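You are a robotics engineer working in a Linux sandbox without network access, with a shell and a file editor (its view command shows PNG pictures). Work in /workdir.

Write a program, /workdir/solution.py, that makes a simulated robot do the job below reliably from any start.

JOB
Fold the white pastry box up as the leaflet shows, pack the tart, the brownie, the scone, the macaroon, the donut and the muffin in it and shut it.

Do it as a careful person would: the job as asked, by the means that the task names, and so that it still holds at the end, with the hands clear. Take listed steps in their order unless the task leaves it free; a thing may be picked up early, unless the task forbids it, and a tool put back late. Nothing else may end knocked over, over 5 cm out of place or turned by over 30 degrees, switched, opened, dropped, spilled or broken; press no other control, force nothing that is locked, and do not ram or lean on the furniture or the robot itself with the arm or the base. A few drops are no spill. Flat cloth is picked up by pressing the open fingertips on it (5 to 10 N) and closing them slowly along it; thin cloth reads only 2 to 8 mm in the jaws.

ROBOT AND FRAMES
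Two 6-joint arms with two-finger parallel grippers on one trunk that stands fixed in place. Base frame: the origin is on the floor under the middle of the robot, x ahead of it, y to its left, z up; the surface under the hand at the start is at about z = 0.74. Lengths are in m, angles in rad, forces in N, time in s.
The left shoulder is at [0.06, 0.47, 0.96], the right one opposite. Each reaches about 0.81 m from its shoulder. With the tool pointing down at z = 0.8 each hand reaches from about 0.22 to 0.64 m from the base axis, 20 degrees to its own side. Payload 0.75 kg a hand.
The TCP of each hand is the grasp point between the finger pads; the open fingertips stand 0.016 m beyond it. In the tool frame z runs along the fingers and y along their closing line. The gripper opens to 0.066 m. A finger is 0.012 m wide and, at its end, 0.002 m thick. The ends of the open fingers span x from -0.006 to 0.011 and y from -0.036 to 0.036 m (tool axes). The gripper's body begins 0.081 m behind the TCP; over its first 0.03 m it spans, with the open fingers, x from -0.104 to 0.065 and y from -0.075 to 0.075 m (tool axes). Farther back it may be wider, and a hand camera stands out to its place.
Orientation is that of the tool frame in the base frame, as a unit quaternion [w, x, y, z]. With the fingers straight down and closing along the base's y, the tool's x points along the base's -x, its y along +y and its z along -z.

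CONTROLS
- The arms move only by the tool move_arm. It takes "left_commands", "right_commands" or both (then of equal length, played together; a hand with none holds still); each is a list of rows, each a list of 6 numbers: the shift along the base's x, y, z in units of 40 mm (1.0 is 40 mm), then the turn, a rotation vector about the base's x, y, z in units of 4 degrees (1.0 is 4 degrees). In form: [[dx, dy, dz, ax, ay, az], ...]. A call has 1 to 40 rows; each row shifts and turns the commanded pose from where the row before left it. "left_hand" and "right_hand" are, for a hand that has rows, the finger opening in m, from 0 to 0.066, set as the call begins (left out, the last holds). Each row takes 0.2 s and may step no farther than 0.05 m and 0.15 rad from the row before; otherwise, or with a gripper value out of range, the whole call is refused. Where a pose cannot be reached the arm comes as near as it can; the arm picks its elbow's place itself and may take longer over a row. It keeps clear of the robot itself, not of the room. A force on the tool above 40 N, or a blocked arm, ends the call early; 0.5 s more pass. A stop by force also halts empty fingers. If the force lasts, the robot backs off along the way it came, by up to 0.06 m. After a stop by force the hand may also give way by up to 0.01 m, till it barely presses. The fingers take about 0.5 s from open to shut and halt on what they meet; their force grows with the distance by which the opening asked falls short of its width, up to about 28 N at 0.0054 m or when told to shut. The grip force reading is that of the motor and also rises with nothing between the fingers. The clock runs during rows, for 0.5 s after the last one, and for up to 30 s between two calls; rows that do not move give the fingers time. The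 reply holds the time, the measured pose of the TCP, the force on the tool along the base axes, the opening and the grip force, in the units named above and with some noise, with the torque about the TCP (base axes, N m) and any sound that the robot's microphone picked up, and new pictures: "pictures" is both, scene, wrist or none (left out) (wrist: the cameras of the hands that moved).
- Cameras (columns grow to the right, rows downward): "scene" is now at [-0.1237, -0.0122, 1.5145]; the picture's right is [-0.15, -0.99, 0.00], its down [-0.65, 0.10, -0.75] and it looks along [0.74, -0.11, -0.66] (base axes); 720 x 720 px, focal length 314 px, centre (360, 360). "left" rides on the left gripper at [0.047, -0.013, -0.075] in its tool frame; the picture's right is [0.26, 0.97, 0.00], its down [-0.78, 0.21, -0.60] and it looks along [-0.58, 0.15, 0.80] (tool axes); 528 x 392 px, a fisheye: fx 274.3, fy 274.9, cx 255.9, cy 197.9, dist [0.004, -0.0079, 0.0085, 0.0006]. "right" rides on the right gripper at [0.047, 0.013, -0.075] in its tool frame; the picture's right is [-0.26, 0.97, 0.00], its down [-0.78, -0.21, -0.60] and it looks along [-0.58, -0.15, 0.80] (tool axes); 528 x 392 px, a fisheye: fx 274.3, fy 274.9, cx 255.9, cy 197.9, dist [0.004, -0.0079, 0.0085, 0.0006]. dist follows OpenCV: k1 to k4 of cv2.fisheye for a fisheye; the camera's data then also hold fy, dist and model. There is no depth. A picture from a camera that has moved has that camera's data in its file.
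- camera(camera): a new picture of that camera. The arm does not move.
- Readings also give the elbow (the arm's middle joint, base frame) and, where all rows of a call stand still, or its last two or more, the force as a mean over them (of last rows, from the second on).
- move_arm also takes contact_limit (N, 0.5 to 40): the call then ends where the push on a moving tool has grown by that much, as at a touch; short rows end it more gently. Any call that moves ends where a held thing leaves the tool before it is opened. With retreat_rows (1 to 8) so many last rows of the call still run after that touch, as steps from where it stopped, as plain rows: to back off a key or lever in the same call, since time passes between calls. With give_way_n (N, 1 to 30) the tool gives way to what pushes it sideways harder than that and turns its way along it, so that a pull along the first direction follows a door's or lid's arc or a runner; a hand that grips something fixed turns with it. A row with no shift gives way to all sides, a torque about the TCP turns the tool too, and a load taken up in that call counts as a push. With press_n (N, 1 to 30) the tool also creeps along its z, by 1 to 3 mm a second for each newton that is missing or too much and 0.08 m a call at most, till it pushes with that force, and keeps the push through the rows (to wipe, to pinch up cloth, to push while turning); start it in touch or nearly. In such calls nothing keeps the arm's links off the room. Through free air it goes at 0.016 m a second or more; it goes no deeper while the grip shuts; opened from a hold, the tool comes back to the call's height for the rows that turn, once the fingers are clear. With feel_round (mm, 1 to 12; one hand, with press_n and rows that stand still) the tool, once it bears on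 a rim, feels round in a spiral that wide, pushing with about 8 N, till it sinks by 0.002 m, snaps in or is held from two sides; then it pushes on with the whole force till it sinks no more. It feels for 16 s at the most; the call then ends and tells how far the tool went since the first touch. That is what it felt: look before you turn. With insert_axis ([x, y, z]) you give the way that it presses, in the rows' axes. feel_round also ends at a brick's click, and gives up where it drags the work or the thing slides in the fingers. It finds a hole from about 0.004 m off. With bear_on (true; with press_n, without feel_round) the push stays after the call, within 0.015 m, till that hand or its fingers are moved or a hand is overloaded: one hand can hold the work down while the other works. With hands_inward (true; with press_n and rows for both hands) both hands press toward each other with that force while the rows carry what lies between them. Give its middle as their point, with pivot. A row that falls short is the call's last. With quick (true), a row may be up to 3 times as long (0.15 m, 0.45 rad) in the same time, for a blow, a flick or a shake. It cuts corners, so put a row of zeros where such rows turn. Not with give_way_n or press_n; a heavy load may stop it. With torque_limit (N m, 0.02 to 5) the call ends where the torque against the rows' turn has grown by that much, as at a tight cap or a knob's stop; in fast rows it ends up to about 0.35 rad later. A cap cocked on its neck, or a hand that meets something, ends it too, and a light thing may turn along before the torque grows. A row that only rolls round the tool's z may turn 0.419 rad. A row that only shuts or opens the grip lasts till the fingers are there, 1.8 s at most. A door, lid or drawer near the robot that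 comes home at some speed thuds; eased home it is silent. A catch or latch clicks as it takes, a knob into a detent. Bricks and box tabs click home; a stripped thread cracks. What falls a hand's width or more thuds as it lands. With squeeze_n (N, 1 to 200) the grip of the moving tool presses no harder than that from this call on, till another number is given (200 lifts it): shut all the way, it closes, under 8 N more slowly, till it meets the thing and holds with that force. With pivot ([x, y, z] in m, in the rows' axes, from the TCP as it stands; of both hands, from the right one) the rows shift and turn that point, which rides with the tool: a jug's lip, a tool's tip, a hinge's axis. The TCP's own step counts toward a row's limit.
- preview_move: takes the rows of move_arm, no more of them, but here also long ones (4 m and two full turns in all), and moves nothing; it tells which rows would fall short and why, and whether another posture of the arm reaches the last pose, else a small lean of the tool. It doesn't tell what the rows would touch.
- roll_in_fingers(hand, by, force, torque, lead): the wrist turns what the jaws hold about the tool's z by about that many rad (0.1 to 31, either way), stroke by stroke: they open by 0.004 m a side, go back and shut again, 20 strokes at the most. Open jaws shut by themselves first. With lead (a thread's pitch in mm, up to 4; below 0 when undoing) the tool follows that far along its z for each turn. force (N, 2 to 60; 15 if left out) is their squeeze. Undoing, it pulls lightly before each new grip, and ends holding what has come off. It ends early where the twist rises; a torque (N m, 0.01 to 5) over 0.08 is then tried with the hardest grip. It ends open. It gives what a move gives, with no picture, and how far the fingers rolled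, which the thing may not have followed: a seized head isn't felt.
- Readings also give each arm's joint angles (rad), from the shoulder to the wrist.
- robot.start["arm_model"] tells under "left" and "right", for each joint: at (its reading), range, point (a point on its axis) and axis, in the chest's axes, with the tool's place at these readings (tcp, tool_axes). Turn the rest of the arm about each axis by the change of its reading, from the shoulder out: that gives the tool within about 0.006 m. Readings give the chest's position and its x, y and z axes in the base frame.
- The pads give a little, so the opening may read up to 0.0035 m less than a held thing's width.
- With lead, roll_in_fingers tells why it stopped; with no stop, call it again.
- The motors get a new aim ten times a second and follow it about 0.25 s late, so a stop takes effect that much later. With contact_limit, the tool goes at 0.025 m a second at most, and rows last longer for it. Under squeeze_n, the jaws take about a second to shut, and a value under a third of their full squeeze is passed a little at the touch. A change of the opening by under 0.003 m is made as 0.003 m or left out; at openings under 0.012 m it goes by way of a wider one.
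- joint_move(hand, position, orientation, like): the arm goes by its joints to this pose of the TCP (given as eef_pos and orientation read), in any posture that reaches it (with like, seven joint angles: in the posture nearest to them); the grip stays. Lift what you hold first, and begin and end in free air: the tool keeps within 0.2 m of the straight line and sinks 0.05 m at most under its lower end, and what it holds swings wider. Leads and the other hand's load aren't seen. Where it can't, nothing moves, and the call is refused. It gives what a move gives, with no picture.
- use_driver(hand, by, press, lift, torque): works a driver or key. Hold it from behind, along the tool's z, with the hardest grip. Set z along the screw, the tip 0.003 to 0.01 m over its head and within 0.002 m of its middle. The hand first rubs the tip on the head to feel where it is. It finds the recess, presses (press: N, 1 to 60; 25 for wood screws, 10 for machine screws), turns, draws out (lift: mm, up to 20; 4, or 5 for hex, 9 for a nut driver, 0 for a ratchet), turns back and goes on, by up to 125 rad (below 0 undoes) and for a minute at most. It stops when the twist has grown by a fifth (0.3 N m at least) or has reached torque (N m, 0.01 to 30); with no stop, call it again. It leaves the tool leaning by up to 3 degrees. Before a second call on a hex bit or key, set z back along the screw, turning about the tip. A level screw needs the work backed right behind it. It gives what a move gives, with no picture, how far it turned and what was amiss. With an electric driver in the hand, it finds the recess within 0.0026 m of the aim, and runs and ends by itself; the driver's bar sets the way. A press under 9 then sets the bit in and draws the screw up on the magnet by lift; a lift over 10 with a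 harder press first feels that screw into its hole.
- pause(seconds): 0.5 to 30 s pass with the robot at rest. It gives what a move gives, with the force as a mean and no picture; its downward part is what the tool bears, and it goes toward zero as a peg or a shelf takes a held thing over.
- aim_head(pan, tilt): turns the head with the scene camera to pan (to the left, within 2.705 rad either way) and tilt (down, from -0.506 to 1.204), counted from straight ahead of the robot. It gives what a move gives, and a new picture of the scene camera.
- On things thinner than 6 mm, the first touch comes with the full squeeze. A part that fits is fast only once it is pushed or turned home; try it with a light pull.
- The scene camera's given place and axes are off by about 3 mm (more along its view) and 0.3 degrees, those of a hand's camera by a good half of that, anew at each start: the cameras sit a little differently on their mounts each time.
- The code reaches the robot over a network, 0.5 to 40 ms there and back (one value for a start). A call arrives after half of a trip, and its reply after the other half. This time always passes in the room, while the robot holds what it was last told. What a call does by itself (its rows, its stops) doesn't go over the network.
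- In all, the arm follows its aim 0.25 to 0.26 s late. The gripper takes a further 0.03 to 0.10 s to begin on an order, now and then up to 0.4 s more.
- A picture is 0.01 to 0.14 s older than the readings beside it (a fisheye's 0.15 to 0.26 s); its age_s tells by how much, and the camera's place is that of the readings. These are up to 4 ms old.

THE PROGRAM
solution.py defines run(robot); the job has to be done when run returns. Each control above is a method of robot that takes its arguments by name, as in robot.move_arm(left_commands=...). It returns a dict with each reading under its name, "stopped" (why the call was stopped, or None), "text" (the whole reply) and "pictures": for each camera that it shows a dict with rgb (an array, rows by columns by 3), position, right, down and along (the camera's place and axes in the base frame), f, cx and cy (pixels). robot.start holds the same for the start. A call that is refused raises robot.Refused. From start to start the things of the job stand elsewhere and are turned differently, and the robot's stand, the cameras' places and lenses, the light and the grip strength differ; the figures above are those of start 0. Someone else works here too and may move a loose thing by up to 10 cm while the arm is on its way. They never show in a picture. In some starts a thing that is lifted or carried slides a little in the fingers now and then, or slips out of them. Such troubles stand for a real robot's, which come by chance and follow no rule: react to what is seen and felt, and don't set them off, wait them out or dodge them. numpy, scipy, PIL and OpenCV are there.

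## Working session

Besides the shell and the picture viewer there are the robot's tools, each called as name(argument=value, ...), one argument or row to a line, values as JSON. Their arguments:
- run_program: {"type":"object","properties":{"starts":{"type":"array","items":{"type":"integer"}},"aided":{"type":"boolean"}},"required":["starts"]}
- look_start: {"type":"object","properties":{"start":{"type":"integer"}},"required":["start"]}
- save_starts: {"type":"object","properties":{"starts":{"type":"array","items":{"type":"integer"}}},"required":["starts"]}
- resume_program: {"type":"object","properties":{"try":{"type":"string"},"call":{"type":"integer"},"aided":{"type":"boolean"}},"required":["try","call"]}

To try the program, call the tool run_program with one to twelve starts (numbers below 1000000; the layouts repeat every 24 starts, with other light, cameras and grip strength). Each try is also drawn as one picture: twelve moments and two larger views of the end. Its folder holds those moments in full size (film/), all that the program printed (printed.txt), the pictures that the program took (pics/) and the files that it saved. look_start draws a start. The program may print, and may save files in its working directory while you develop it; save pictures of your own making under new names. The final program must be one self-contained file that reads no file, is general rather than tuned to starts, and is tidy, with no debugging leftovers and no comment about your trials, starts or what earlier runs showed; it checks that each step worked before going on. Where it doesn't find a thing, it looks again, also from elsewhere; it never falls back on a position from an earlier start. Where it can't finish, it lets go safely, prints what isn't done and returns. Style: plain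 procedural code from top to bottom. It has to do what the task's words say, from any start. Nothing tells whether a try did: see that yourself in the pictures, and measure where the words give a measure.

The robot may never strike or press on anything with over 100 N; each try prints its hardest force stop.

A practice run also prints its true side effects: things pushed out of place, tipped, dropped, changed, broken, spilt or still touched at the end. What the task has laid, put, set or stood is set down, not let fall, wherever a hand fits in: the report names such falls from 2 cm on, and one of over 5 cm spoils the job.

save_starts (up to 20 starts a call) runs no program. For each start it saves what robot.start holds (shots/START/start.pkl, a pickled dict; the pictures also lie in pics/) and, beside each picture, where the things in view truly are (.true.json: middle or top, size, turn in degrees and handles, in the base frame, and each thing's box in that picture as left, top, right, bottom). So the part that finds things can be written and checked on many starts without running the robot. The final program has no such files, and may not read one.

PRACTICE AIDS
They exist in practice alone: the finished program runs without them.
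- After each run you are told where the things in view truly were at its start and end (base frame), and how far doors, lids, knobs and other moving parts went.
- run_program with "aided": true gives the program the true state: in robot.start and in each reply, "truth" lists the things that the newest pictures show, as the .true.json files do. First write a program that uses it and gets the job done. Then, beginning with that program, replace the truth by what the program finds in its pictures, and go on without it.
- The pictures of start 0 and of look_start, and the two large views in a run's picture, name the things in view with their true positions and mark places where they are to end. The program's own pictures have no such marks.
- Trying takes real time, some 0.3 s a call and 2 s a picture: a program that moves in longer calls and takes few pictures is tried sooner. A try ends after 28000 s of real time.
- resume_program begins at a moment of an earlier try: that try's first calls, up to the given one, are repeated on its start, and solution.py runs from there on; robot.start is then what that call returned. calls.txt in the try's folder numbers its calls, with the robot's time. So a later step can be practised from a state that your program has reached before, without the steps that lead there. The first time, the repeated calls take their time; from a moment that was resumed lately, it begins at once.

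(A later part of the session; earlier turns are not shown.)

```bash
cd /workdir; cat > cam.py <<'E'
import numpy as np, json, cv2
def load(base):
    c=json.load(open(base+'.json')); c['rgb']=cv2.imread(base+'.png')[:,:,::-1].copy()
    return c
def project(c,P):
    P=np.asarray(P,float)
    R=np.array([c['right'],c['down'],c['along']]); q=(P-np.array(c['position']))@R.T
    if c.get('model')=='fisheye':
        r=np.hypot(q[...,0],q[...,1]); th=np.arctan2(r,q[...,2]); k=c['dist']; t2=th*th
        td=th*(1+t2*(k[0]+t2*(k[1]+t2*(k[2]+t2*k[3])))); s=td/np.maximum(r,1e-9)
        return np.stack([c['cx']+c['f']*q[...,0]*s,c['cy']+c['fy']*q[...,1]*s],-1)
    return np.stack([c['cx']+c['f']*q[...,0]/q[...,2],c['cy']+c['f']*q[...,1]/q[...,2]],-1)
def warp(c,o,ex,ey,w,h,interp=cv2.INTER_CUBIC):
    i,j=np.meshgrid(np.arange(w),np.arange(h))
    P=np.array(o)+i[...,None]*np.array(ex)+j[...,None]*np.array(ey)
    uv=project(c,P).astype(np.float32)
    return cv2.remap(c['rgb'],uv[...,0],uv[...,1],interp)
E
python3 - <<'E'
from cam import *
n=np.array([-0.809,-0.588,0]); w=np.array([0.588,-0.809,0]); c=np.array([0.498,0.472,0.873])
up=np.array([0,0,0.88])-n*0.47
ims=[];k=1
for v in (0.075,0.0):
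  row=[]
  for u in ((0.15,0.05,-0.05,-0.15) if v else (-0.15,-0.05,0.05,0.15)):
    cam=load(f'runs/004_start23/pics/{k:03d}_left');k+=1
    s=0.00036
    t=c+u*w+(v-0.02)*up
    row.append(warp(cam,t-w*s*240+up*s*240,w*s,-up*s,480,480))
  ims.append(np.hstack(row[::-1] if v else row))
im=np.vstack(ims).astype(float); im=np.clip((im-40)*255/170,0,255).astype(np.uint8)
cv2.imwrite('pics/m1.png',im[:,:,::-1])
E
```

```text
Traceback (most recent call last):
  File "<stdin>", line 8, in <module>
  File "/workdir/cam.py", line 3, in load
    c=json.load(open(base+'.json')); c['rgb']=cv2.imread(base+'.png')[:,:,::-1].copy()
                ~~~~^^^^^^^^^^^^^^
FileNotFoundError: [Errno 2] No such file or directory: 'runs/004_start23/pics/004_left.json'
```

View /workdir/pics/m1.png

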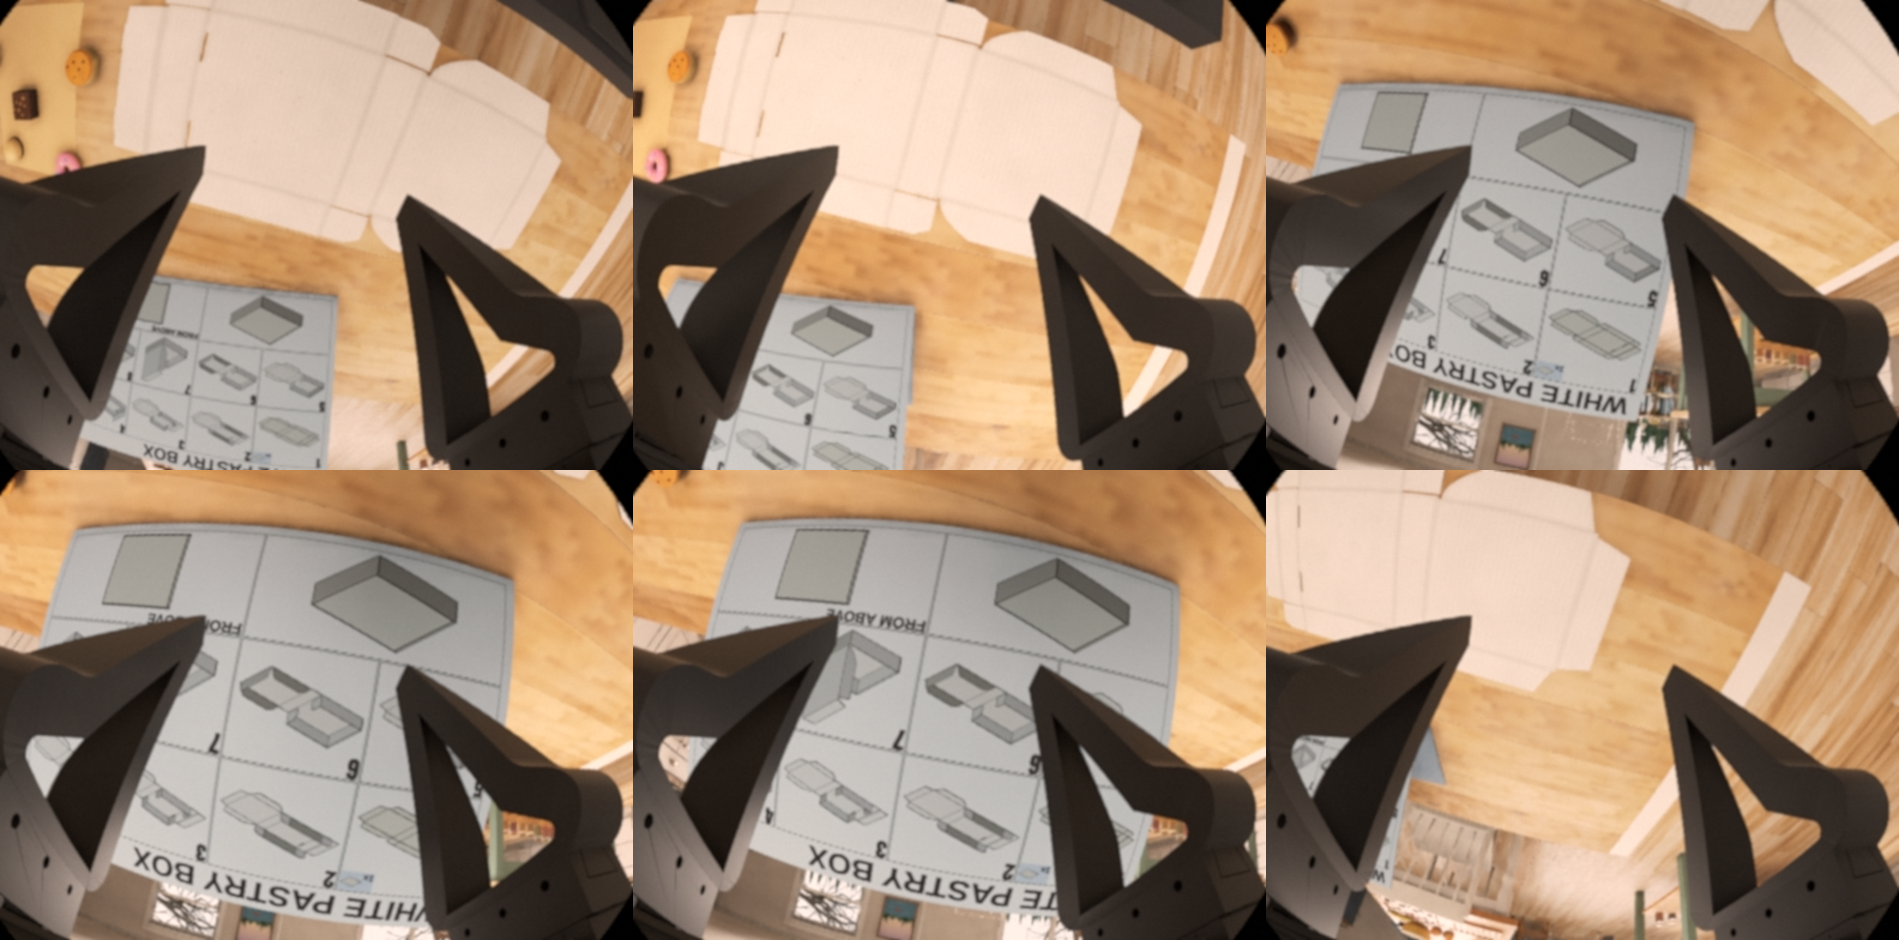

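```bash
cd /workdir; ls runs/004_start23/pics runs/004_start23; cat runs/004_start23/calls.txt
```

```text
runs/004_start23:
calls.txt
film
film.png
pics
printed.txt
solution.py

runs/004_start23/pics:
000_left.json
000_left.png
000_right.json
000_right.png
000_scene.json
000_scene.png
001_left.json
001_left.png
002_left.json
002_left.png
003_left.json
003_left.png
005_left.json
005_left.png
006_left.json
006_left.png
007_left.json
007_left.png
009_left.json
009_left.png
010_left.json
010_left.png
011_left.json
011_left.png
1 2.6 s move_arm
2 4.5 s move_arm
3 6.4 s move_arm
4 8.3 s move_arm
5 10.1 s move_arm
6 12.0 s move_arm
7 13.9 s move_arm
8 15.9 s move_arm
9 18.8 s move_arm
```

```bash
cd /workdir; python3 - <<'E'
from cam import *
import glob
F=sorted(glob.glob('runs/004_start23/pics/*_left.png'))
n=np.array([-0.809,-0.588,0]); w=np.array([0.588,-0.809,0]); c=np.array([0.498,0.472,0.873])
up=np.array([0,0,0.88])-n*0.47
ims=[];k=1
for v in (0.075,0.0):
  row=[]
  for u in ((0.15,0.05,-0.05,-0.15) if v else (-0.15,-0.05,0.05,0.15)):
    cam=load(F[k][:-4]);k+=1
    s=0.00036
    t=c+u*w+(v-0.02)*up
    row.append(warp(cam,t-w*s*240+up*s*240,w*s,-up*s,480,480))
  ims.append(np.hstack(row[::-1] if v else row))
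im=np.vstack(ims).astype(float); im=np.clip((im-40)*255/170,0,255).astype(np.uint8)
cv2.imwrite('pics/m1.png',im[:,:,::-1])
E
```

```text
(no output)
```

View /workdir/pics/m1.png

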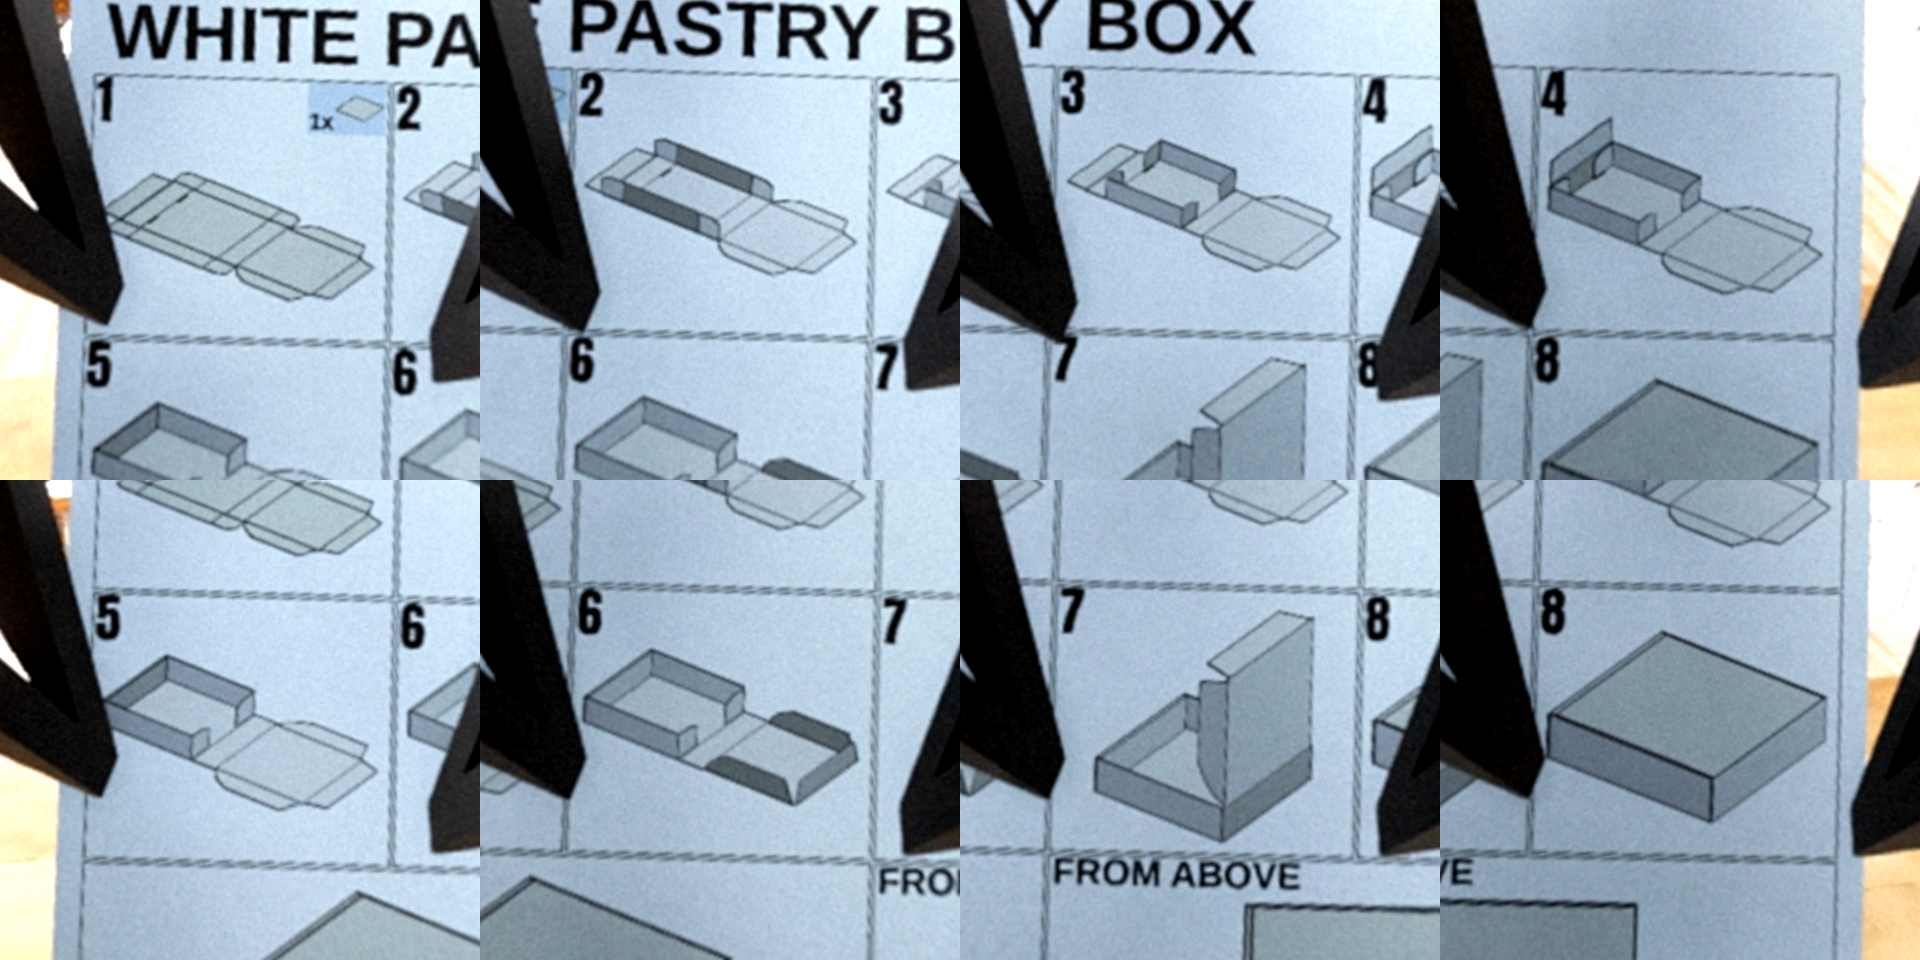

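```bash
cd /workdir; python3 - <<'E'
from cam import *
ims=[]
for s in range(24):
    c=load(f'shots/{s}/pics/000_scene')
    k=0.005
    im=warp(c,[1.0,0.95,0.74],[0,-k,0],[-k,0,0],320,210).copy()
    def px(x,y): return (int((0.95-y)/k),int((1.0-x)/k))
    for sy in (0.47,-0.47): cv2.circle(im,px(0.06,sy),int(0.6/k),(255,0,0),1)
    cv2.line(im,px(0.2,1),px(0.2,-1),(0,255,0),1)
    cv2.drawMarker(im,px(0.4,0),(0,0,255),0,8)
    cv2.putText(im,str(s),(3,200),0,0.6,(255,255,0),2)
    ims.append(im)
M=np.vstack([np.hstack(ims[i*6:i*6+6]) for i in range(4)])
cv2.imwrite('pics/m1.png',M[:,:,::-1])
c=load('shots/5/pics/000_scene')
def back(c,u,v,z):
    d=np.array(c['along'])+(u-360)/c['f']*np.array(c['right'])+(v-360)/c['f']*np.array(c['down'])
    p=np.array(c['position']); return p+d*(z-p[2])/d[2]
for u,v in ((1428,407),(1843,435),(1354,567),(1910,619)):
    print(back(c,(u-1296)/0.9,250+(v-315)/0.9,0.833))
E
```

```text
[0.16706416 0.61344061 0.833     ]
[ 0.17586153 -0.60771173  0.833     ]
[-0.24581108  0.599898    0.833     ]
[-0.23922317 -0.61039651  0.833     ]
```

View /workdir/pics/m1.png

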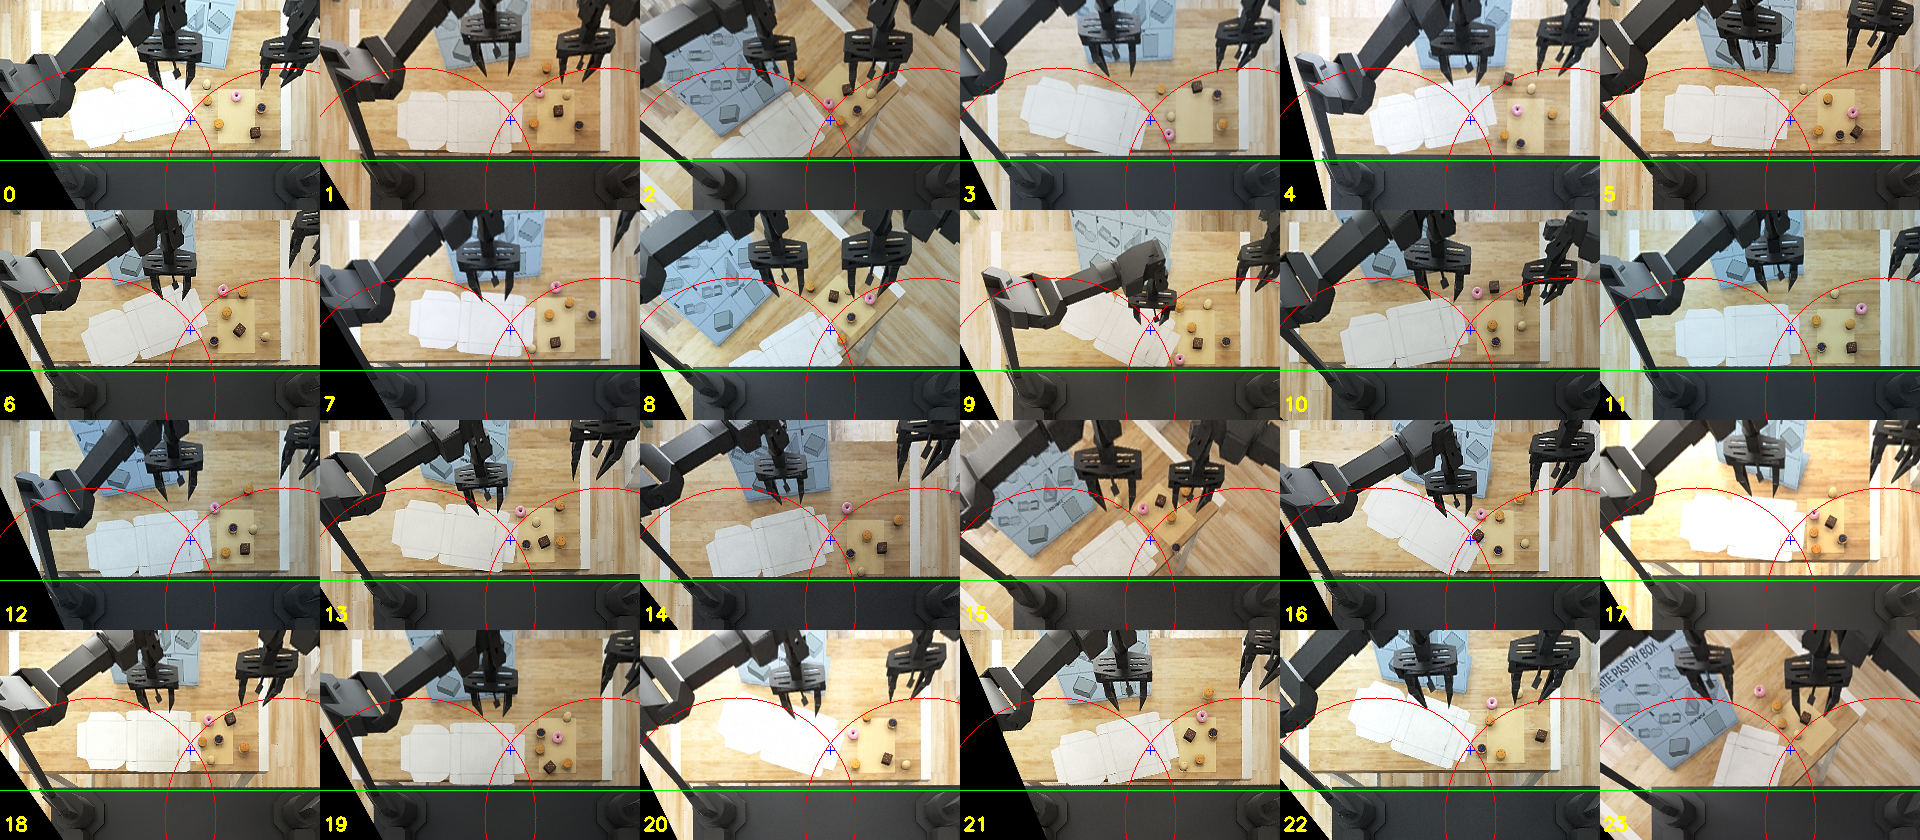

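```bash
mkdir -p /workdir/dev; cd /workdir; cat > dev/base.py <<'E'
import numpy as np, json, time, os, pickle, cv2
from scipy.spatial.transform import Rotation as Rot
def rot(q): return Rot.from_quat([q[1],q[2],q[3],q[0]])
DOWN=Rot.from_quat([0,1,0,0])
def Rx(a): return Rot.from_euler('x',a,degrees=True)
def Ry(a): return Rot.from_euler('y',a,degrees=True)
def Rz(a): return Rot.from_euler('z',a,degrees=True)
S={}; LOG=[]; G={}
def init(robot):
    G['robot']=robot; s=robot.start; G['last']=s
    for h in ('left','right'): S[h]=(np.array(s[h+'_eef_pos']),rot(s[h+'_orientation']))
    LOG.append(('start',s))
def done():
    pickle.dump(LOG,open('log.pkl','wb'))
def rows_to(hand,poses,step=0.03,turn=0.1,hold=2):
    p0,R0=S[hand]; rows=[]
    for p,R in poses:
        p=np.array(p,float); dp=p-p0; dr=(R*R0.inv()).as_rotvec()
        n=int(max(np.ceil(np.linalg.norm(dp)/step),np.ceil(np.linalg.norm(dr)/turn),1))
        rows+=[list(dp/n/0.04)+list(np.degrees(dr)/n/4)]*n
        p0,R0=p,R
    return rows+[[0.]*6]*hold,(p0,R0)
def parts(r):
    out=[]
    for t in r.get('truth',[]):
        n=t['name'].replace('white pastry box','').strip()
        if 'now' in t: out.append(f"{n}={t['now']:.0f}")
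        elif n=='': out.append(f"BOX{t['centre']} yaw {t['yaw']} tilt {t['tilt']}")
    return ' | '.join(out)
def path(hand,poses,step=0.03,turn=0.1,hold=2,grip=None,tag='',quiet=False,**kw):
    rows,end=rows_to(hand,poses,step,turn,hold)
    if grip is not None: kw[hand+'_hand']=grip
    pics=kw.pop('pictures','none')
    while rows:
        r=G['robot'].move_arm(**{hand+'_commands':rows[:40]},pictures=pics if len(rows)<=40 else 'none',**kw); rows=rows[40:]
        if r['stopped']: break
    S[hand]=end; G['last']=r
    p=np.array(r[hand+'_eef_pos']); R=rot(r[hand+'_orientation'])
    extra=[l for l in r['text'].split('\n') if not l.startswith(('left_','right_','chest','head','time','left joints','right joints'))]
    if not quiet: print(tag,hand[0],'cmd',np.round(end[0],4),'err',np.round((p-end[0])*1000,1),np.round(np.degrees((R*end[1].inv()).as_rotvec()),1),'F',r.get(hand+'_mean force',r[hand+'_ft_force']),'w',r[hand+'_grip_width'],r['stopped'] or '',extra or '',parts(r) if pics!='none' else '')
    if r['stopped'] or any('reach' in l for l in extra): S[hand]=(p,R)
    LOG.append((tag,r))
    return r
def go(hand,p,R,**kw): return path(hand,[(p,R)],**kw)
def snap(cam,tag=''):
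    r=G['robot'].camera(camera=cam); LOG.append((tag,r)); print(tag,'snap',cam,parts(r)); return r
def box(r):
    for t in r['truth']:
        if t['name']=='white pastry box': return np.array(t['centre']),t['yaw']
E
cat > dev/e1.py <<'E'
def run(robot):
    init(robot)
    go('right',[0.3,-0.35,1.0],DOWN)
    for y in (0.45,0.3,0.15,0.0):
        for x,z,t in ((0.30,1.0,25),(0.36,0.88,25),(0.27,0.9,0)):
            go('left',[x,y,z],Ry(t)*DOWN,pictures='wrist',hold=3)
    for yaw in (-30,-60,-90,-120):
        go('left',[0.38,0.15,0.92],Rz(yaw)*Ry(10)*DOWN,pictures='wrist',hold=3)
        go('left',[0.38,0.1,0.82],Rz(yaw)*Ry(-10)*DOWN,pictures='wrist',hold=3)
    go('left',[0.35,0.2,0.95],Rz(-90)*Ry(-20)*DOWN,pictures='wrist',hold=3)
    for yaw in (30,60,90):
        go('right',[0.35,-0.05,0.92],Rz(yaw)*Ry(-10)*DOWN,pictures='wrist',hold=3)
        go('right',[0.35,-0.02,0.83],Rz(yaw)*Ry(-25)*DOWN,pictures='wrist',hold=3)
    snap('scene')
    done()
E
cat > mk.sh <<'E'
#!/bin/bash
cd /workdir/dev; cat "$@" > /workdir/solution.py
E
chmod +x mk.sh; ./mk.sh base.py e1.py
```

```text
(no output)
```

run_program(
  starts=[19],
  aided=true,
)

```text
start 19: the program ran to its end; ended at 63 s after 29 calls; force stops 0; side effects: none; picture: runs/005_start19/film.png
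truly, at the start (base frame, m): white pastry box middle [0.378, 0.148, 0.741], turned 0.0 degrees; tart middle [0.468, -0.141, 0.751], turned 96.0 degrees; white pastry box inside top [0.378, 0.15, 0.742], turned 0.0 degrees; brownie middle [0.304, -0.187, 0.751], turned -49.0 degrees; scone middle [0.32, -0.27, 0.753], turned 45.0 degrees; macaroon middle [0.553, -0.273, 0.754], turned -136.0 degrees; donut middle [0.451, -0.225, 0.75], turned -19.0 degrees; muffin middle [0.389, -0.138, 0.755], turned 121.0 degrees; white pastry box front wall middle [0.377, 0.018, 0.741], turned to -0.0 degrees (shut 90.0, open 0.0); white pastry box wall top middle [0.377, -0.011, 0.741], turned to -0.0 degrees (shut 90.0, open 0.0); white pastry box inner wall middle [0.377, -0.039, 0.741], turned to -0.0 degrees (shut 90.0, open 0.0); white pastry box left front ear middle [0.25, 0.018, 0.741], turned to -0.0 degrees (shut 90.0, open 0.0); white pastry box left side middle [0.251, 0.149, 0.741], turned to 0.0 degrees (shut 90.0, open 0.0); white pastry box right front ear middle [0.504, 0.016, 0.741], turned to -0.0 degrees (shut 90.0, open 0.0); white pastry box right side middle [0.505, 0.148, 0.741], turned to 0.0 degrees (shut 90.0, open 0.0); white pastry box back wall middle [0.379, 0.279, 0.741], turned to -0.0 degrees (shut 90.0, open 0.0)
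truly, at the end (base frame, m): white pastry box middle [0.378, 0.148, 0.741], turned 0.0 degrees; tart middle [0.468, -0.141, 0.751], turned 96.0 degrees; white pastry box inside top [0.378, 0.15, 0.742], turned 0.0 degrees; brownie middle [0.304, -0.187, 0.751], turned -49.0 degrees; scone middle [0.32, -0.27, 0.753], turned 45.0 degrees; macaroon middle [0.553, -0.273, 0.754], turned -136.0 degrees; donut middle [0.451, -0.225, 0.75], turned -19.0 degrees; muffin middle [0.389, -0.138, 0.755], turned 121.0 degrees; white pastry box wall top middle [0.377, -0.011, 0.741], turned to -0.0 degrees (shut 90.0, open 0.0); white pastry box inner wall middle [0.377, -0.039, 0.741], turned to -0.0 degrees (shut 90.0, open 0.0); white pastry box front wall middle [0.377, 0.018, 0.741], turned to -0.0 degrees (shut 90.0, open 0.0); white pastry box left front ear middle [0.25, 0.018, 0.741], turned to -0.0 degrees (shut 90.0, open 0.0); white pastry box right front ear middle [0.504, 0.016, 0.741], turned to -0.0 degrees (shut 90.0, open 0.0); white pastry box left side middle [0.251, 0.149, 0.741], turned to 0.0 degrees (shut 90.0, open 0.0); white pastry box back wall middle [0.379, 0.279, 0.741], turned to -0.0 degrees (shut 90.0, open 0.0); white pastry box left back ear middle [0.252, 0.279, 0.741], turned to 0.0 degrees (shut 90.0, open 0.0)
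truly, parts that move: white pastry box front wall turns from 90 (shut) to 0 (open) degrees: -0 at the start, -0 to -0 on the way, -0 at the end; white pastry box wall top turns from 90 (shut) to 0 (open) degrees: -0 at the start, -0 to -0 on the way, -0 at the end; white pastry box inner wall turns from 90 (shut) to 0 (open) degrees: -0 at the start, -0 to -0 on the way, -0 at the end; white pastry box left front ear turns from 90 (shut) to 0 (open) degrees: -0 at the start, -0 to -0 on the way, -0 at the end; white pastry box left side turns from 90 (shut) to 0 (open) degrees: 0 at the start, 0 to 0 on the way, 0 at the end; white pastry box right front ear turns from 90 (shut) to 0 (open) degrees: -0 at the start, -0 to -0 on the way, -0 at the end; white pastry box right side turns from 90 (shut) to 0 (open) degrees: 0 at the start, 0 to 0 on the way, 0 at the end; white pastry box back wall turns from 90 (shut) to 0 (open) degrees: -0 at the start, -0 to -0 on the way, -0 at the end
8, 0.148, 0.741] yaw 0.0 tilt 0 | right side=0 | back wall=-0 | left side=0 | front wall=-0 | wall top=-0 | right back ear=0 | right front ear=-0 | left back ear=0
 l cmd [0.38 0.1  0.82] err [1.6 0.  4.6] [ 0.8  1.3 -0.3] F [0.7, -1.29, 3.0] w 0.066   BOX[0.378, 0.148, 0.741] yaw 0.0 tilt 0 | front wall=-0 | wall top=-0 | right side=0 | left side=0 | inner wall=-0 | right front ear=-0 | left front ear=-0 | back wall=-0
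 l cmd [0.35 0.2  0.95] err [ 0.6 -0.5 -6. ] [ 0.9  2.2 -0.8] F [7.21, -5.89, -1.18] w 0.066   BOX[0.378, 0.148, 0.741] yaw 0.0 tilt 0 | back wall=-0 | left side=0 | left back ear=0 | right side=0 | right back ear=0 | front wall=-0 | lid=0 | left front ear=-0
 r cmd [ 0.35 -0.05  0.92] err [-3.9 -1.8 -0.8] [ 0.5  0.2 -0.3] F [-5.29, -9.04, -1.23] w 0.066   BOX[0.378, 0.148, 0.741] yaw 0.0 tilt 0 | inner wall=-0 | wall top=-0 | front wall=-0 | left front ear=-0 | back wall=-0 | left side=0 | left back ear=0 | right front ear=-0
 r cmd [ 0.35 -0.02  0.83] err [-0.2 -1.7  2. ] [ 0.2 -0.3 -0.2] F [1.49, 1.66, 3.2] w 0.066   BOX[0.378, 0.148, 0.741] yaw 0.0 tilt 0 | wall top=-0 | inner wall=-0 | front wall=-0 | left front ear=-0 | right front ear=-0 | left side=0 | back wall=-0 | left back ear=0
 r cmd [ 0.35 -0.05  0.92] err [ -3.8  -4.8 -19.8] [-1.4  1.8  0.1] F [-0.4, -0.07, -4.95] w 0.066   BOX[0.378, 0.148, 0.741] yaw 0.0 tilt 0 | inner wall=-0 | wall top=-0 | front wall=-0 | left front ear=-0 | back wall=-0 | left side=0 | left back ear=0 | right front ear=-0
 r cmd [ 0.35 -0.02  0.83] err [ 2.3 -0.7  3.7] [ 0.3  0.2 -0.1] F [1.51, 1.17, 3.53] w 0.066   BOX[0.378, 0.148, 0.741] yaw 0.0 tilt 0 | wall top=-0 | inner wall=-0 | front wall=-0 | left front ear=-0 | right front ear=-0 | back wall=-0 | left side=0 | left back ear=0
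 r cmd [ 0.35 -0.05  0.92] err [ -4.3  -2.1 -17.7] [-1.2  2.  -0.1] F [-1.55, -0.94, -4.66] w 0.066   BOX[0.378, 0.148, 0.741] yaw 0.0 tilt 0 | inner wall=-0 | wall top=-0 | front wall=-0 | left front ear=-0 | back wall=-0 | left side=0 | left back ear=0 | right front ear=-0
 r cmd [ 0.35 -0.02  0.83] err [-4.   0.6  1. ] [0.4 0.6 0.6] F [0.91, 1.78, 2.95] w 0.066   BOX[0.378, 0.148, 0.741] yaw 0.0 tilt 0 | wall top=-0 | inner wall=-0 | front wall=-0 | left front ear=-0 | right front ear=-0 | left side=0 | back wall=-0 | left back ear=0
 snap scene BOX[0.378, 0.148, 0.741] yaw 0.0 tilt 0 | wall top=-0 | inner wall=-0 | front wall=-0 | left front ear=-0 | right front ear=-0 | left side=0 | back wall=-0 | left back ear=0
```

```bash
cd /workdir; ls -la runs/005_start19/; python3 - <<'E'
import pickle
from cam import *
L=pickle.load(open('runs/005_start19/log.pkl','rb'))
P=[(i,n,c) for i,(t,r) in enumerate(L) for n,c in r['pictures'].items()]
print([(i,n) for i,n,c in P])
ims=[]
for k in (5,8,11,14,6,12):
    i,n,c=P[k]
    s=0.0008
    ims.append(warp(c,[0.378+0.2,0.148+0.45,0.742],[0,-s,0],[-s,0,0],900,500))
M=np.vstack([np.hstack(ims[i*2:i*2+2]) for i in range(3)])
cv2.imwrite('pics/m1.png',M[:,:,::-1])
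E
```

```text
total 21952
drwxr-xr-x 4 agent agent     4096 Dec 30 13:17 .
drwxr-xr-x 5 agent agent     4096 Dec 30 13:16 ..
-rw-r--r-- 1 agent agent      536 Jan  1  1970 calls.txt
drwxr-xr-x 2 agent agent     4096 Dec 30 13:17 film
-rw-r--r-- 1 agent agent  1160037 Jan  1  1970 film.png
-rw-r--r-- 1 agent agent 21281096 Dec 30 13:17 log.pkl
drwxr-xr-x 2 agent agent     4096 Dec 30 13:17 pics
-rw-r--r-- 1 agent agent     7693 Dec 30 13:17 printed.txt
-rw-r--r-- 1 agent agent     3287 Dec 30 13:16 solution.py
[(0, 'scene'), (0, 'right'), (0, 'left'), (2, 'left'), (3, 'left'), (4, 'left'), (5, 'left'), (6, 'left'), (7, 'left'), (8, 'left'), (9, 'left'), (10, 'left'), (11, 'left'), (12, 'left'), (13, 'left'), (14, 'left'), (15, 'left'), (16, 'left'), (17, 'left'), (18, 'left'), (19, 'left'), (20, 'left'), (21, 'left'), (22, 'left'), (23, 'right'), (24, 'right'), (25, 'right'), (26, 'right'), (27, 'right'), (28, 'right'), (29, 'scene')]
```

View /workdir/pics/m1.png

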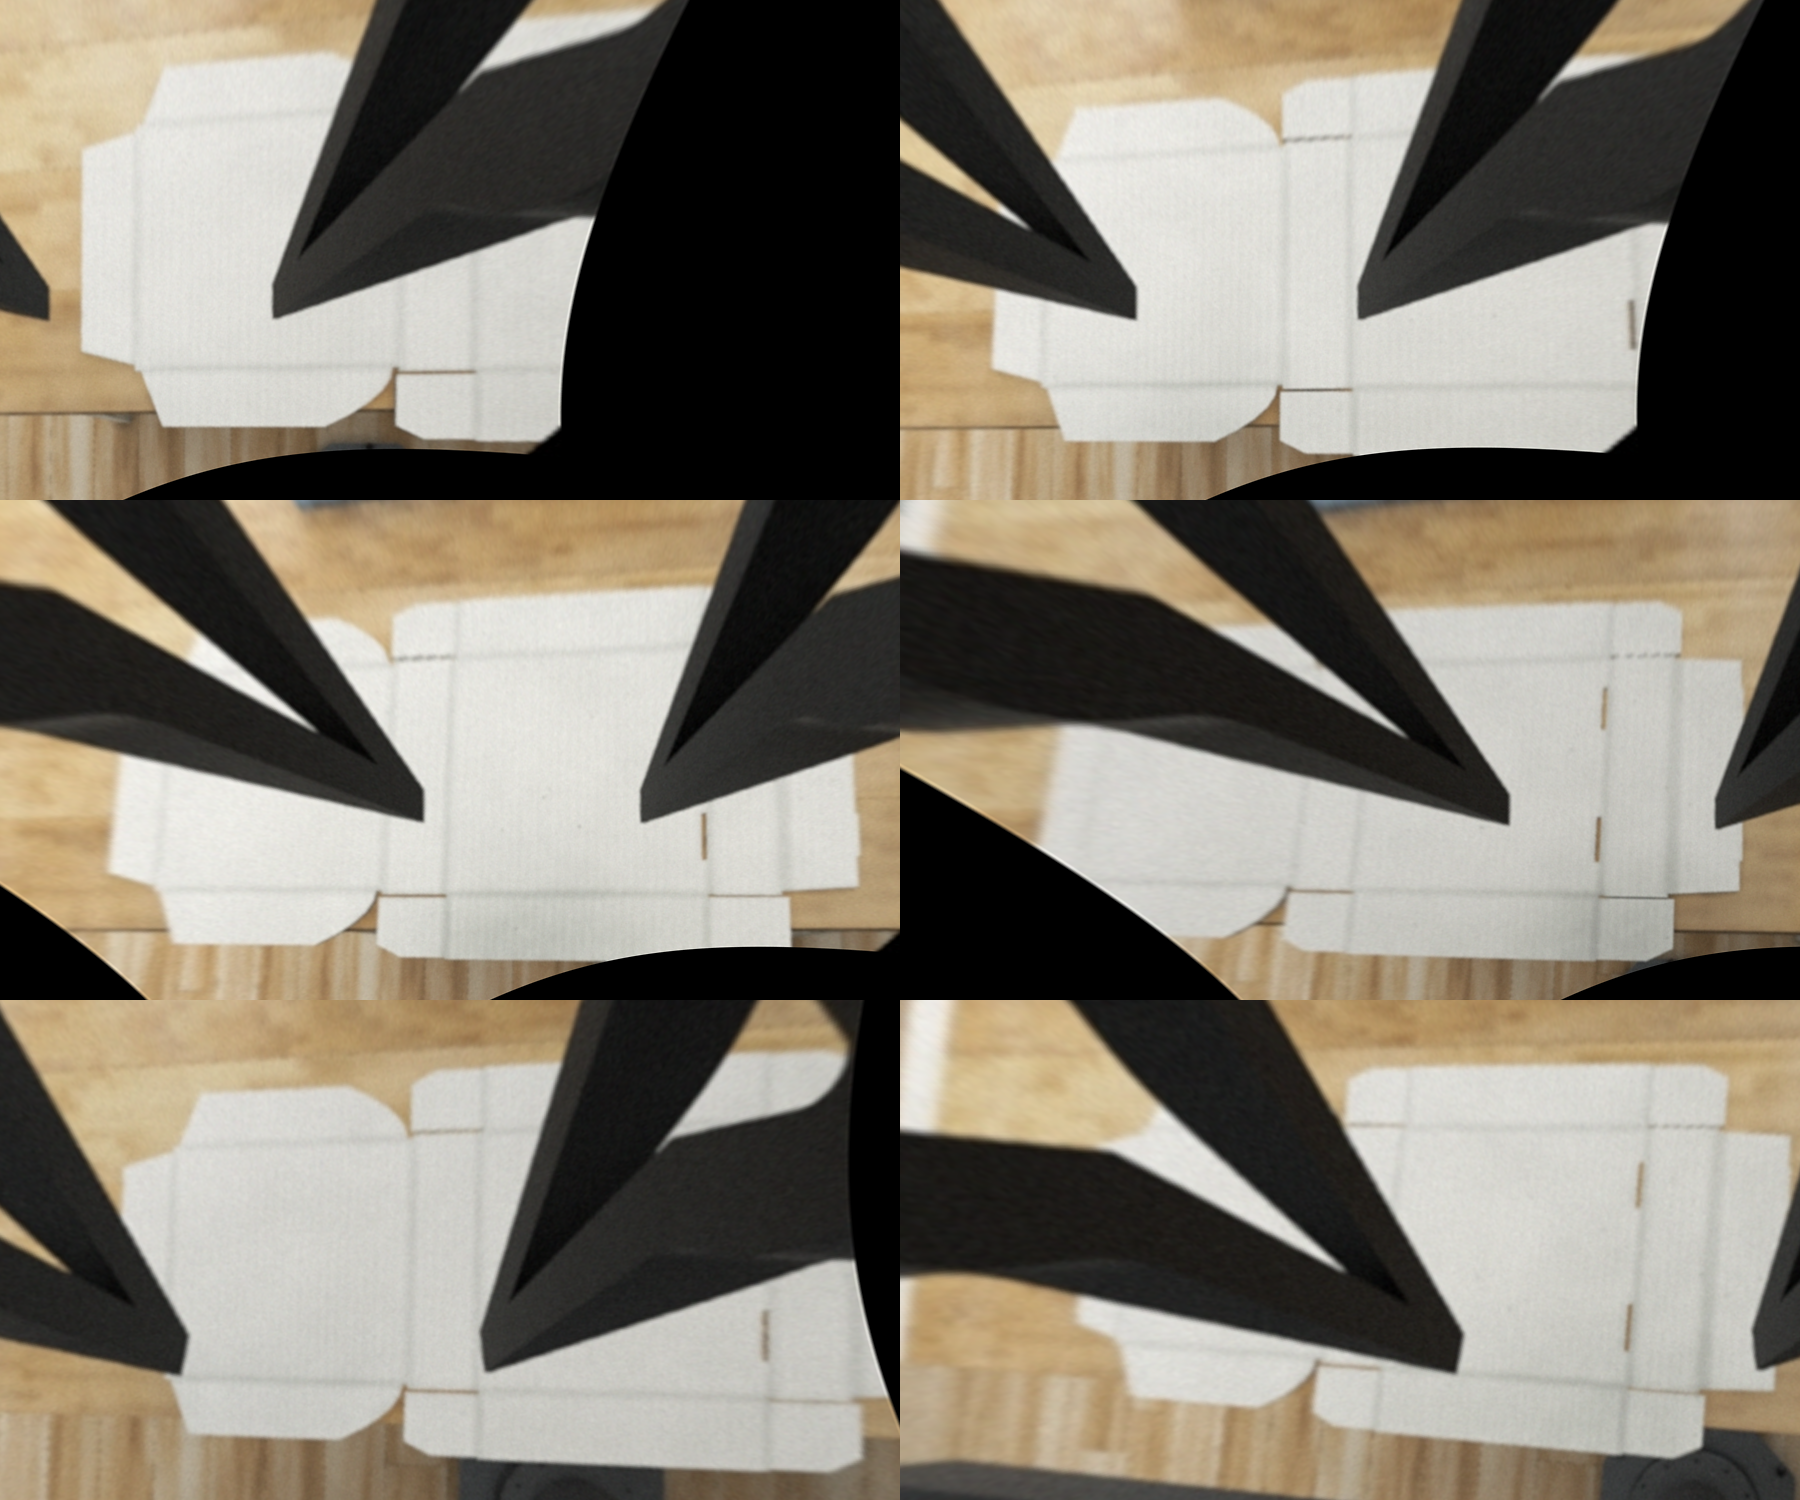

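```bash
cd /workdir; cat > fit0.py <<'E'
import pickle, numpy as np, cv2
from cam import *
from scipy.spatial.transform import Rotation as Rot
from scipy.optimize import least_squares
from scipy.ndimage import map_coordinates
half=[(0,-0.210),(0.098,-0.210),(0.098,-0.160),(0.142,-0.160),(0.153,-0.14),(0.153,0.138),(0.142,0.158),(0.103,0.158),None,(0.118,0.172),(0.139,0.21),(0.139,0.342),(0.097,0.357),(0.095,0.359),(0.08,0.402),(0,0.402)]
def samples(step=0.006):
    out=[]
    for sx in (1,-1):
        for a,b in zip(half[:-1],half[1:]):
            if a is None or b is None: continue
            a=np.array(a);b=np.array(b);L=np.linalg.norm(b-a)
            if L<0.012: continue
            t=(b-a)/L;n=np.array([t[1],-t[0]])
            for s in np.arange(0.004,L-0.003,step):
                p=a+t*s; out.append((p[0]*sx,p[1],n[0]*sx,n[1],0))
        for y in np.arange(-0.095,0.1,step): out.append((0.101*sx,y,1,0,1))
        for y in np.arange(0.17,0.35,step): out.append((0.097*sx,y,1,0,1))
    for y in (-0.104,0.105,0.157,0.359):
        for x in np.arange(-0.09,0.091,step):
            if y<0 and 0.03<abs(x)<0.085: continue
            out.append((x,y,0,1,1))
    return np.array(out)
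def moved(c,v):
    R=Rot.from_rotvec(v[3:]); d=dict(c)
    d['position']=np.array(c['position'])+v[:3]
    for k in ('right','down','along'): d[k]=R.apply(c[k])
    return d
def fit(c,o,yaw,v0=None):
    Sm=samples(); cs,sn=np.cos(yaw),np.sin(yaw)
    W=lambda p: np.stack([o[0]+cs*p[:,0]-sn*p[:,1],o[1]+sn*p[:,0]+cs*p[:,1],np.full(len(p),0.7415)],1)
    P=W(Sm[:,:2]); Tn=W(Sm[:,:2]+0.001*Sm[:,[3,2]]*[-1,1]); Nn=W(Sm[:,:2]+0.001*Sm[:,2:4])
    im=c['rgb'].astype(np.float32); B=cv2.GaussianBlur(im[...,2]-0.5*im[...,0],(0,0),0.8); Gr=cv2.GaussianBlur(im.mean(2),(0,0),0.8)
    ok=cv2.erode((Gr>90).astype(np.uint8),np.ones((7,7)))
    v=np.zeros(6) if v0 is None else v0
    for rad in (35,25,15,8,5,3,3):
        d=moved(c,v); uv=project(d,P); t=project(d,Tn)-uv; t/=np.linalg.norm(t,axis=1)[:,None]; n=t[:,::-1]*[1,-1]
        n*=np.sign(((project(d,Nn)-uv)*n).sum(1))[:,None]
        s=np.arange(-rad-3,rad+3.1,0.5); Q=uv[:,None]+s[None,:,None]*n[:,None]
        f=lambda I,o=1: map_coordinates(I,[Q[...,1],Q[...,0]],order=o)
        b=f(B);g=f(Gr);m=f(ok,0)[:,6:-6]
        e=np.where(Sm[:,4:5]==0,(b[:,4:-8]-b[:,8:-4]),(g[:,:-12]+g[:,12:])/2-g[:,6:-6])*m
        k=e.argmax(1); st=e.max(1); good=np.where(Sm[:,4]==0,st>10,(st>4)&(rad<=5))&(k>0)&(k<e.shape[1]-1)
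        k=np.clip(k,1,e.shape[1]-2); i=np.arange(len(k)); den=e[i,k-1]-2*e[i,k]+e[i,k+1]
        off=s[6:-6][k]+0.25*(e[i,k-1]-e[i,k+1])/np.where(den<0,den,-1)
        tgt=uv+off[:,None]*n
        def res(v): return np.r_[((project(moved(c,v),P[good])-tgt[good])*n[good]).sum(1),v[:3]/0.02,v[3:]/0.1]
        sol=least_squares(res,v,loss='cauchy',f_scale=max(0.5,rad/6),x_scale=0.01); v=sol.x
    r=sol.fun[:-6]; mm=r/np.abs(((project(d,Nn)-uv)*n).sum(1))[good]
    return v,good,r,mm,Sm
if __name__=='__main__':
    L=pickle.load(open('runs/005_start19/log.pkl','rb'))
    acc={};W=[]
    for i,(t,r) in enumerate(L):
      for n,c in r['pictures'].items():
        v,good,res,mm,Sm=fit(c,[0.378,0.1485],np.radians(-0.3))
        if n!='scene':
            tcp=np.array(r[n+'_eef_pos']); dt=v[:3]+Rot.from_rotvec(v[3:]).apply(tcp-c['position'])-(tcp-c['position'])
        else: dt=v[:3]
        print(i,n[0],good.sum(),'%.2f'%np.median(np.abs(res)),'tcp',np.round(dt*1000,1),np.round(np.degrees(v[3:]),1),r.get(n+'_joint angles'))
        if np.median(np.abs(res))<0.6 and n!='scene':
            s=0.0004; yaw=np.radians(-0.3); ex=np.array([np.cos(yaw),np.sin(yaw),0]); ey=np.array([-ex[1],ex[0],0])
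            W.append(warp(moved(c,v),np.array([0.378,0.1485,0.7415])+0.18*ex+0.42*ey,-ey*s,-ex*s,1650,900))
    W=np.array(W); out=np.zeros(W.shape[1:],np.uint8)
    acc=np.zeros(W.shape[1:]);wt=np.zeros(W.shape[1:3])
    for w in W:
        m=cv2.erode((w.mean(2)>100).astype(np.uint8),np.ones((25,25))); acc+=w*m[...,None]; wt+=m
    out=(acc/np.maximum(wt,1)[...,None]).astype(np.uint8)
    np.save('blank_mosaic.npy',out)
    for x in np.arange(-0.16,0.161,0.02):
        cv2.putText(out,'%d'%round(x*1000),(0,int((0.18-x)/s)),0,0.4,(0,0,255),1)
    for y in np.arange(-0.22,0.42,0.02):
        cv2.putText(out,'|%d'%round(y*1000),(int((0.42-y)/s)-2,12),0,0.4,(0,0,255),1)
    for p in Sm: cv2.circle(out,(int(round((0.42-p[1])/s)),int(round((0.18-p[0])/s))),1,(255,0,0),-1)
    cv2.imwrite('pics/m1.png',out[:,:,::-1])
E
python3 fit0.py
```

```text
0 s 474 0.24 tcp [-1.3  2.7 -8.8] [ 0.2 -0.1  0.3] None
0 r 103 0.26 tcp [-129.8  -83.8  196.7] [-3.2 -3.9 -1. ] [0.469, -0.023, 0.0, 1.667, 0.0, 1.508, 0.468]
0 l 359 0.39 tcp [ 2.6  2.2 -6.2] [ 3.5 -4.2  2.6] [0.956, 0.527, 0.0, 1.033, -0.002, 1.595, 0.955]
2 l 245 0.48 tcp [ 0.8 11.  -6.8] [5.5 0.5 0.9] [0.058, -0.068, 0.0, 1.906, 0.047, 1.744, 0.059]
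3 l 169 0.47 tcp [ 0.1  8.1 -5.1] [ 5.   0.8 -0.3] [0.047, 0.246, 0.0, 1.911, 0.044, 1.421, 0.037]
4 l 203 0.48 tcp [ 1.   6.7 -5.6] [ 3.9  0.2 -0.1] [0.063, -0.347, 0.0, 2.464, 0.026, 1.03, 0.047]
5 l 296 0.44 tcp [ 9.3  8.7 -1.4] [ 5.7 -0.1  0.9] [0.475, 0.038, 0.0, 1.766, 0.206, 1.714, 0.473]
6 l 191 0.86 tcp [ 5.5 23.4  3.6] [ 0.7  1.5 -3.2] [0.41, 0.346, 0.0, 1.765, 0.183, 1.435, 0.354]
7 l 270 0.53 tcp [ 6.5  5.8 -1.2] [ 3.3 -1.4 -0.3] [0.668, -0.136, 0.0, 2.276, 0.016, 1.005, 0.656]
8 l 353 0.38 tcp [  1.2   5.1 -10.4] [ 5.5 -3.3  1.4] [0.771, 0.33, 0.0, 1.363, 0.307, 1.745, 0.789]
9 l 340 0.51 tcp [-0.3  5.2 -8.6] [ 5.6 -2.8  0.2] [0.691, 0.581, 0.0, 1.365, 0.281, 1.534, 0.642]
10 l 334 0.41 tcp [ 5.3  2.6 -5.8] [ 3.2 -3.6  0.2] [0.986, 0.211, 0.0, 1.857, 0.005, 1.086, 0.984]
11 l 305 0.33 tcp [ -2.8   6.  -19.5] [ 6.6 -2.6  3.9] [0.972, 0.944, 0.0, 0.295, 0.401, 2.094, 1.15]
12 l 337 0.34 tcp [-4.6  5.3 -5.7] [ 4.6 -4.1  3.2] [0.925, 1.103, 0.0, 0.216, 0.386, 2.061, 1.068]
13 l 309 0.27 tcp [ 5.   3.2 -6.1] [ 2.7 -4.4  1.3] [1.138, 0.646, 0.0, 1.189, 0.007, 1.34, 1.129]
14 l 301 0.47 tcp [ 2.   3.6 -5.7] [ 4.6 -3.6  1. ] [0.757, 0.539, 0.0, 1.323, 0.056, 1.491, 0.227]
15 l 130 0.35 tcp [ 3.3 -2.4 -5.4] [ 3.  -2.6  0.2] [0.869, 0.541, 0.0, 1.606, -0.061, 0.829, 0.375]
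16 l 252 0.46 tcp [ 6.4 -0.1 -3. ] [ 4.8 -2.8  1.5] [0.792, 0.538, 0.0, 1.314, -0.021, 1.503, -0.257]
17 l 112 0.30 tcp [ 0.7 -0.7 -5.7] [ 3.3 -1.9  0. ] [0.826, 0.539, 0.0, 1.618, 0.075, 0.826, -0.269]
18 l 197 0.44 tcp [ 3.5 -0.7 -3.1] [ 4.5 -4.   1.3] [0.824, 0.52, 0.0, 1.356, -0.099, 1.45, -0.724]
19 l 104 0.27 tcp [-1.9 -0.4 -6.6] [ 4.  -1.9  0.4] [0.801, 0.565, 0.0, 1.562, 0.171, 0.911, -0.871]
20 l 204 0.42 tcp [ 4.2 -1.  -2.6] [ 4.  -3.8  0.8] [0.845, 0.475, 0.0, 1.429, -0.155, 1.36, -1.21]
21 l 118 0.37 tcp [-2.8  1.1 -7.1] [ 4.3 -2.4  0. ] [0.785, 0.625, 0.0, 1.459, 0.201, 1.047, -1.412]
22 l 186 0.36 tcp [-1.5 -2.3 -7.5] [ 4.9 -0.6  0.3] [0.6, 0.094, 0.0, 1.89, 0.351, 1.026, -1.141]
23 r 203 0.25 tcp [0.7 7.2 0.7] [ 0.7 -1.4  0.8] [1.0, 0.464, 0.0, 1.398, -0.082, 1.122, 0.513]
24 r 124 0.19 tcp [-1.8  8.3  2.3] [ 0.9 -0.9  1.1] [1.082, 0.565, 0.0, 1.602, -0.396, 0.627, 0.843]
25 r 257 0.28 tcp [-0.8  7.4  0.1] [ 0.6 -1.6  0.4] [0.956, 0.49, 0.0, 1.414, 0.03, 1.103, -0.103]
26 r 231 0.24 tcp [-0.7  7.4  2.3] [ 0.8 -1.4  0.7] [0.981, 0.541, 0.0, 1.639, 0.066, 0.527, -0.113]
27 r 373 0.31 tcp [-0.3  7.5  1.4] [ 0.5 -1.4  0.4] [0.923, 0.517, 0.0, 1.365, 0.133, 1.162, -0.691]
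28 r 324 0.30 tcp [-0.3  6.2  1.7] [ 0.5 -1.5  0.3] [0.902, 0.585, 0.0, 1.571, 0.449, 0.689, -0.984]
29 s 399 0.27 tcp [-1.9  3.6 -6.9] [ 0.2 -0.1  0.2] None
```

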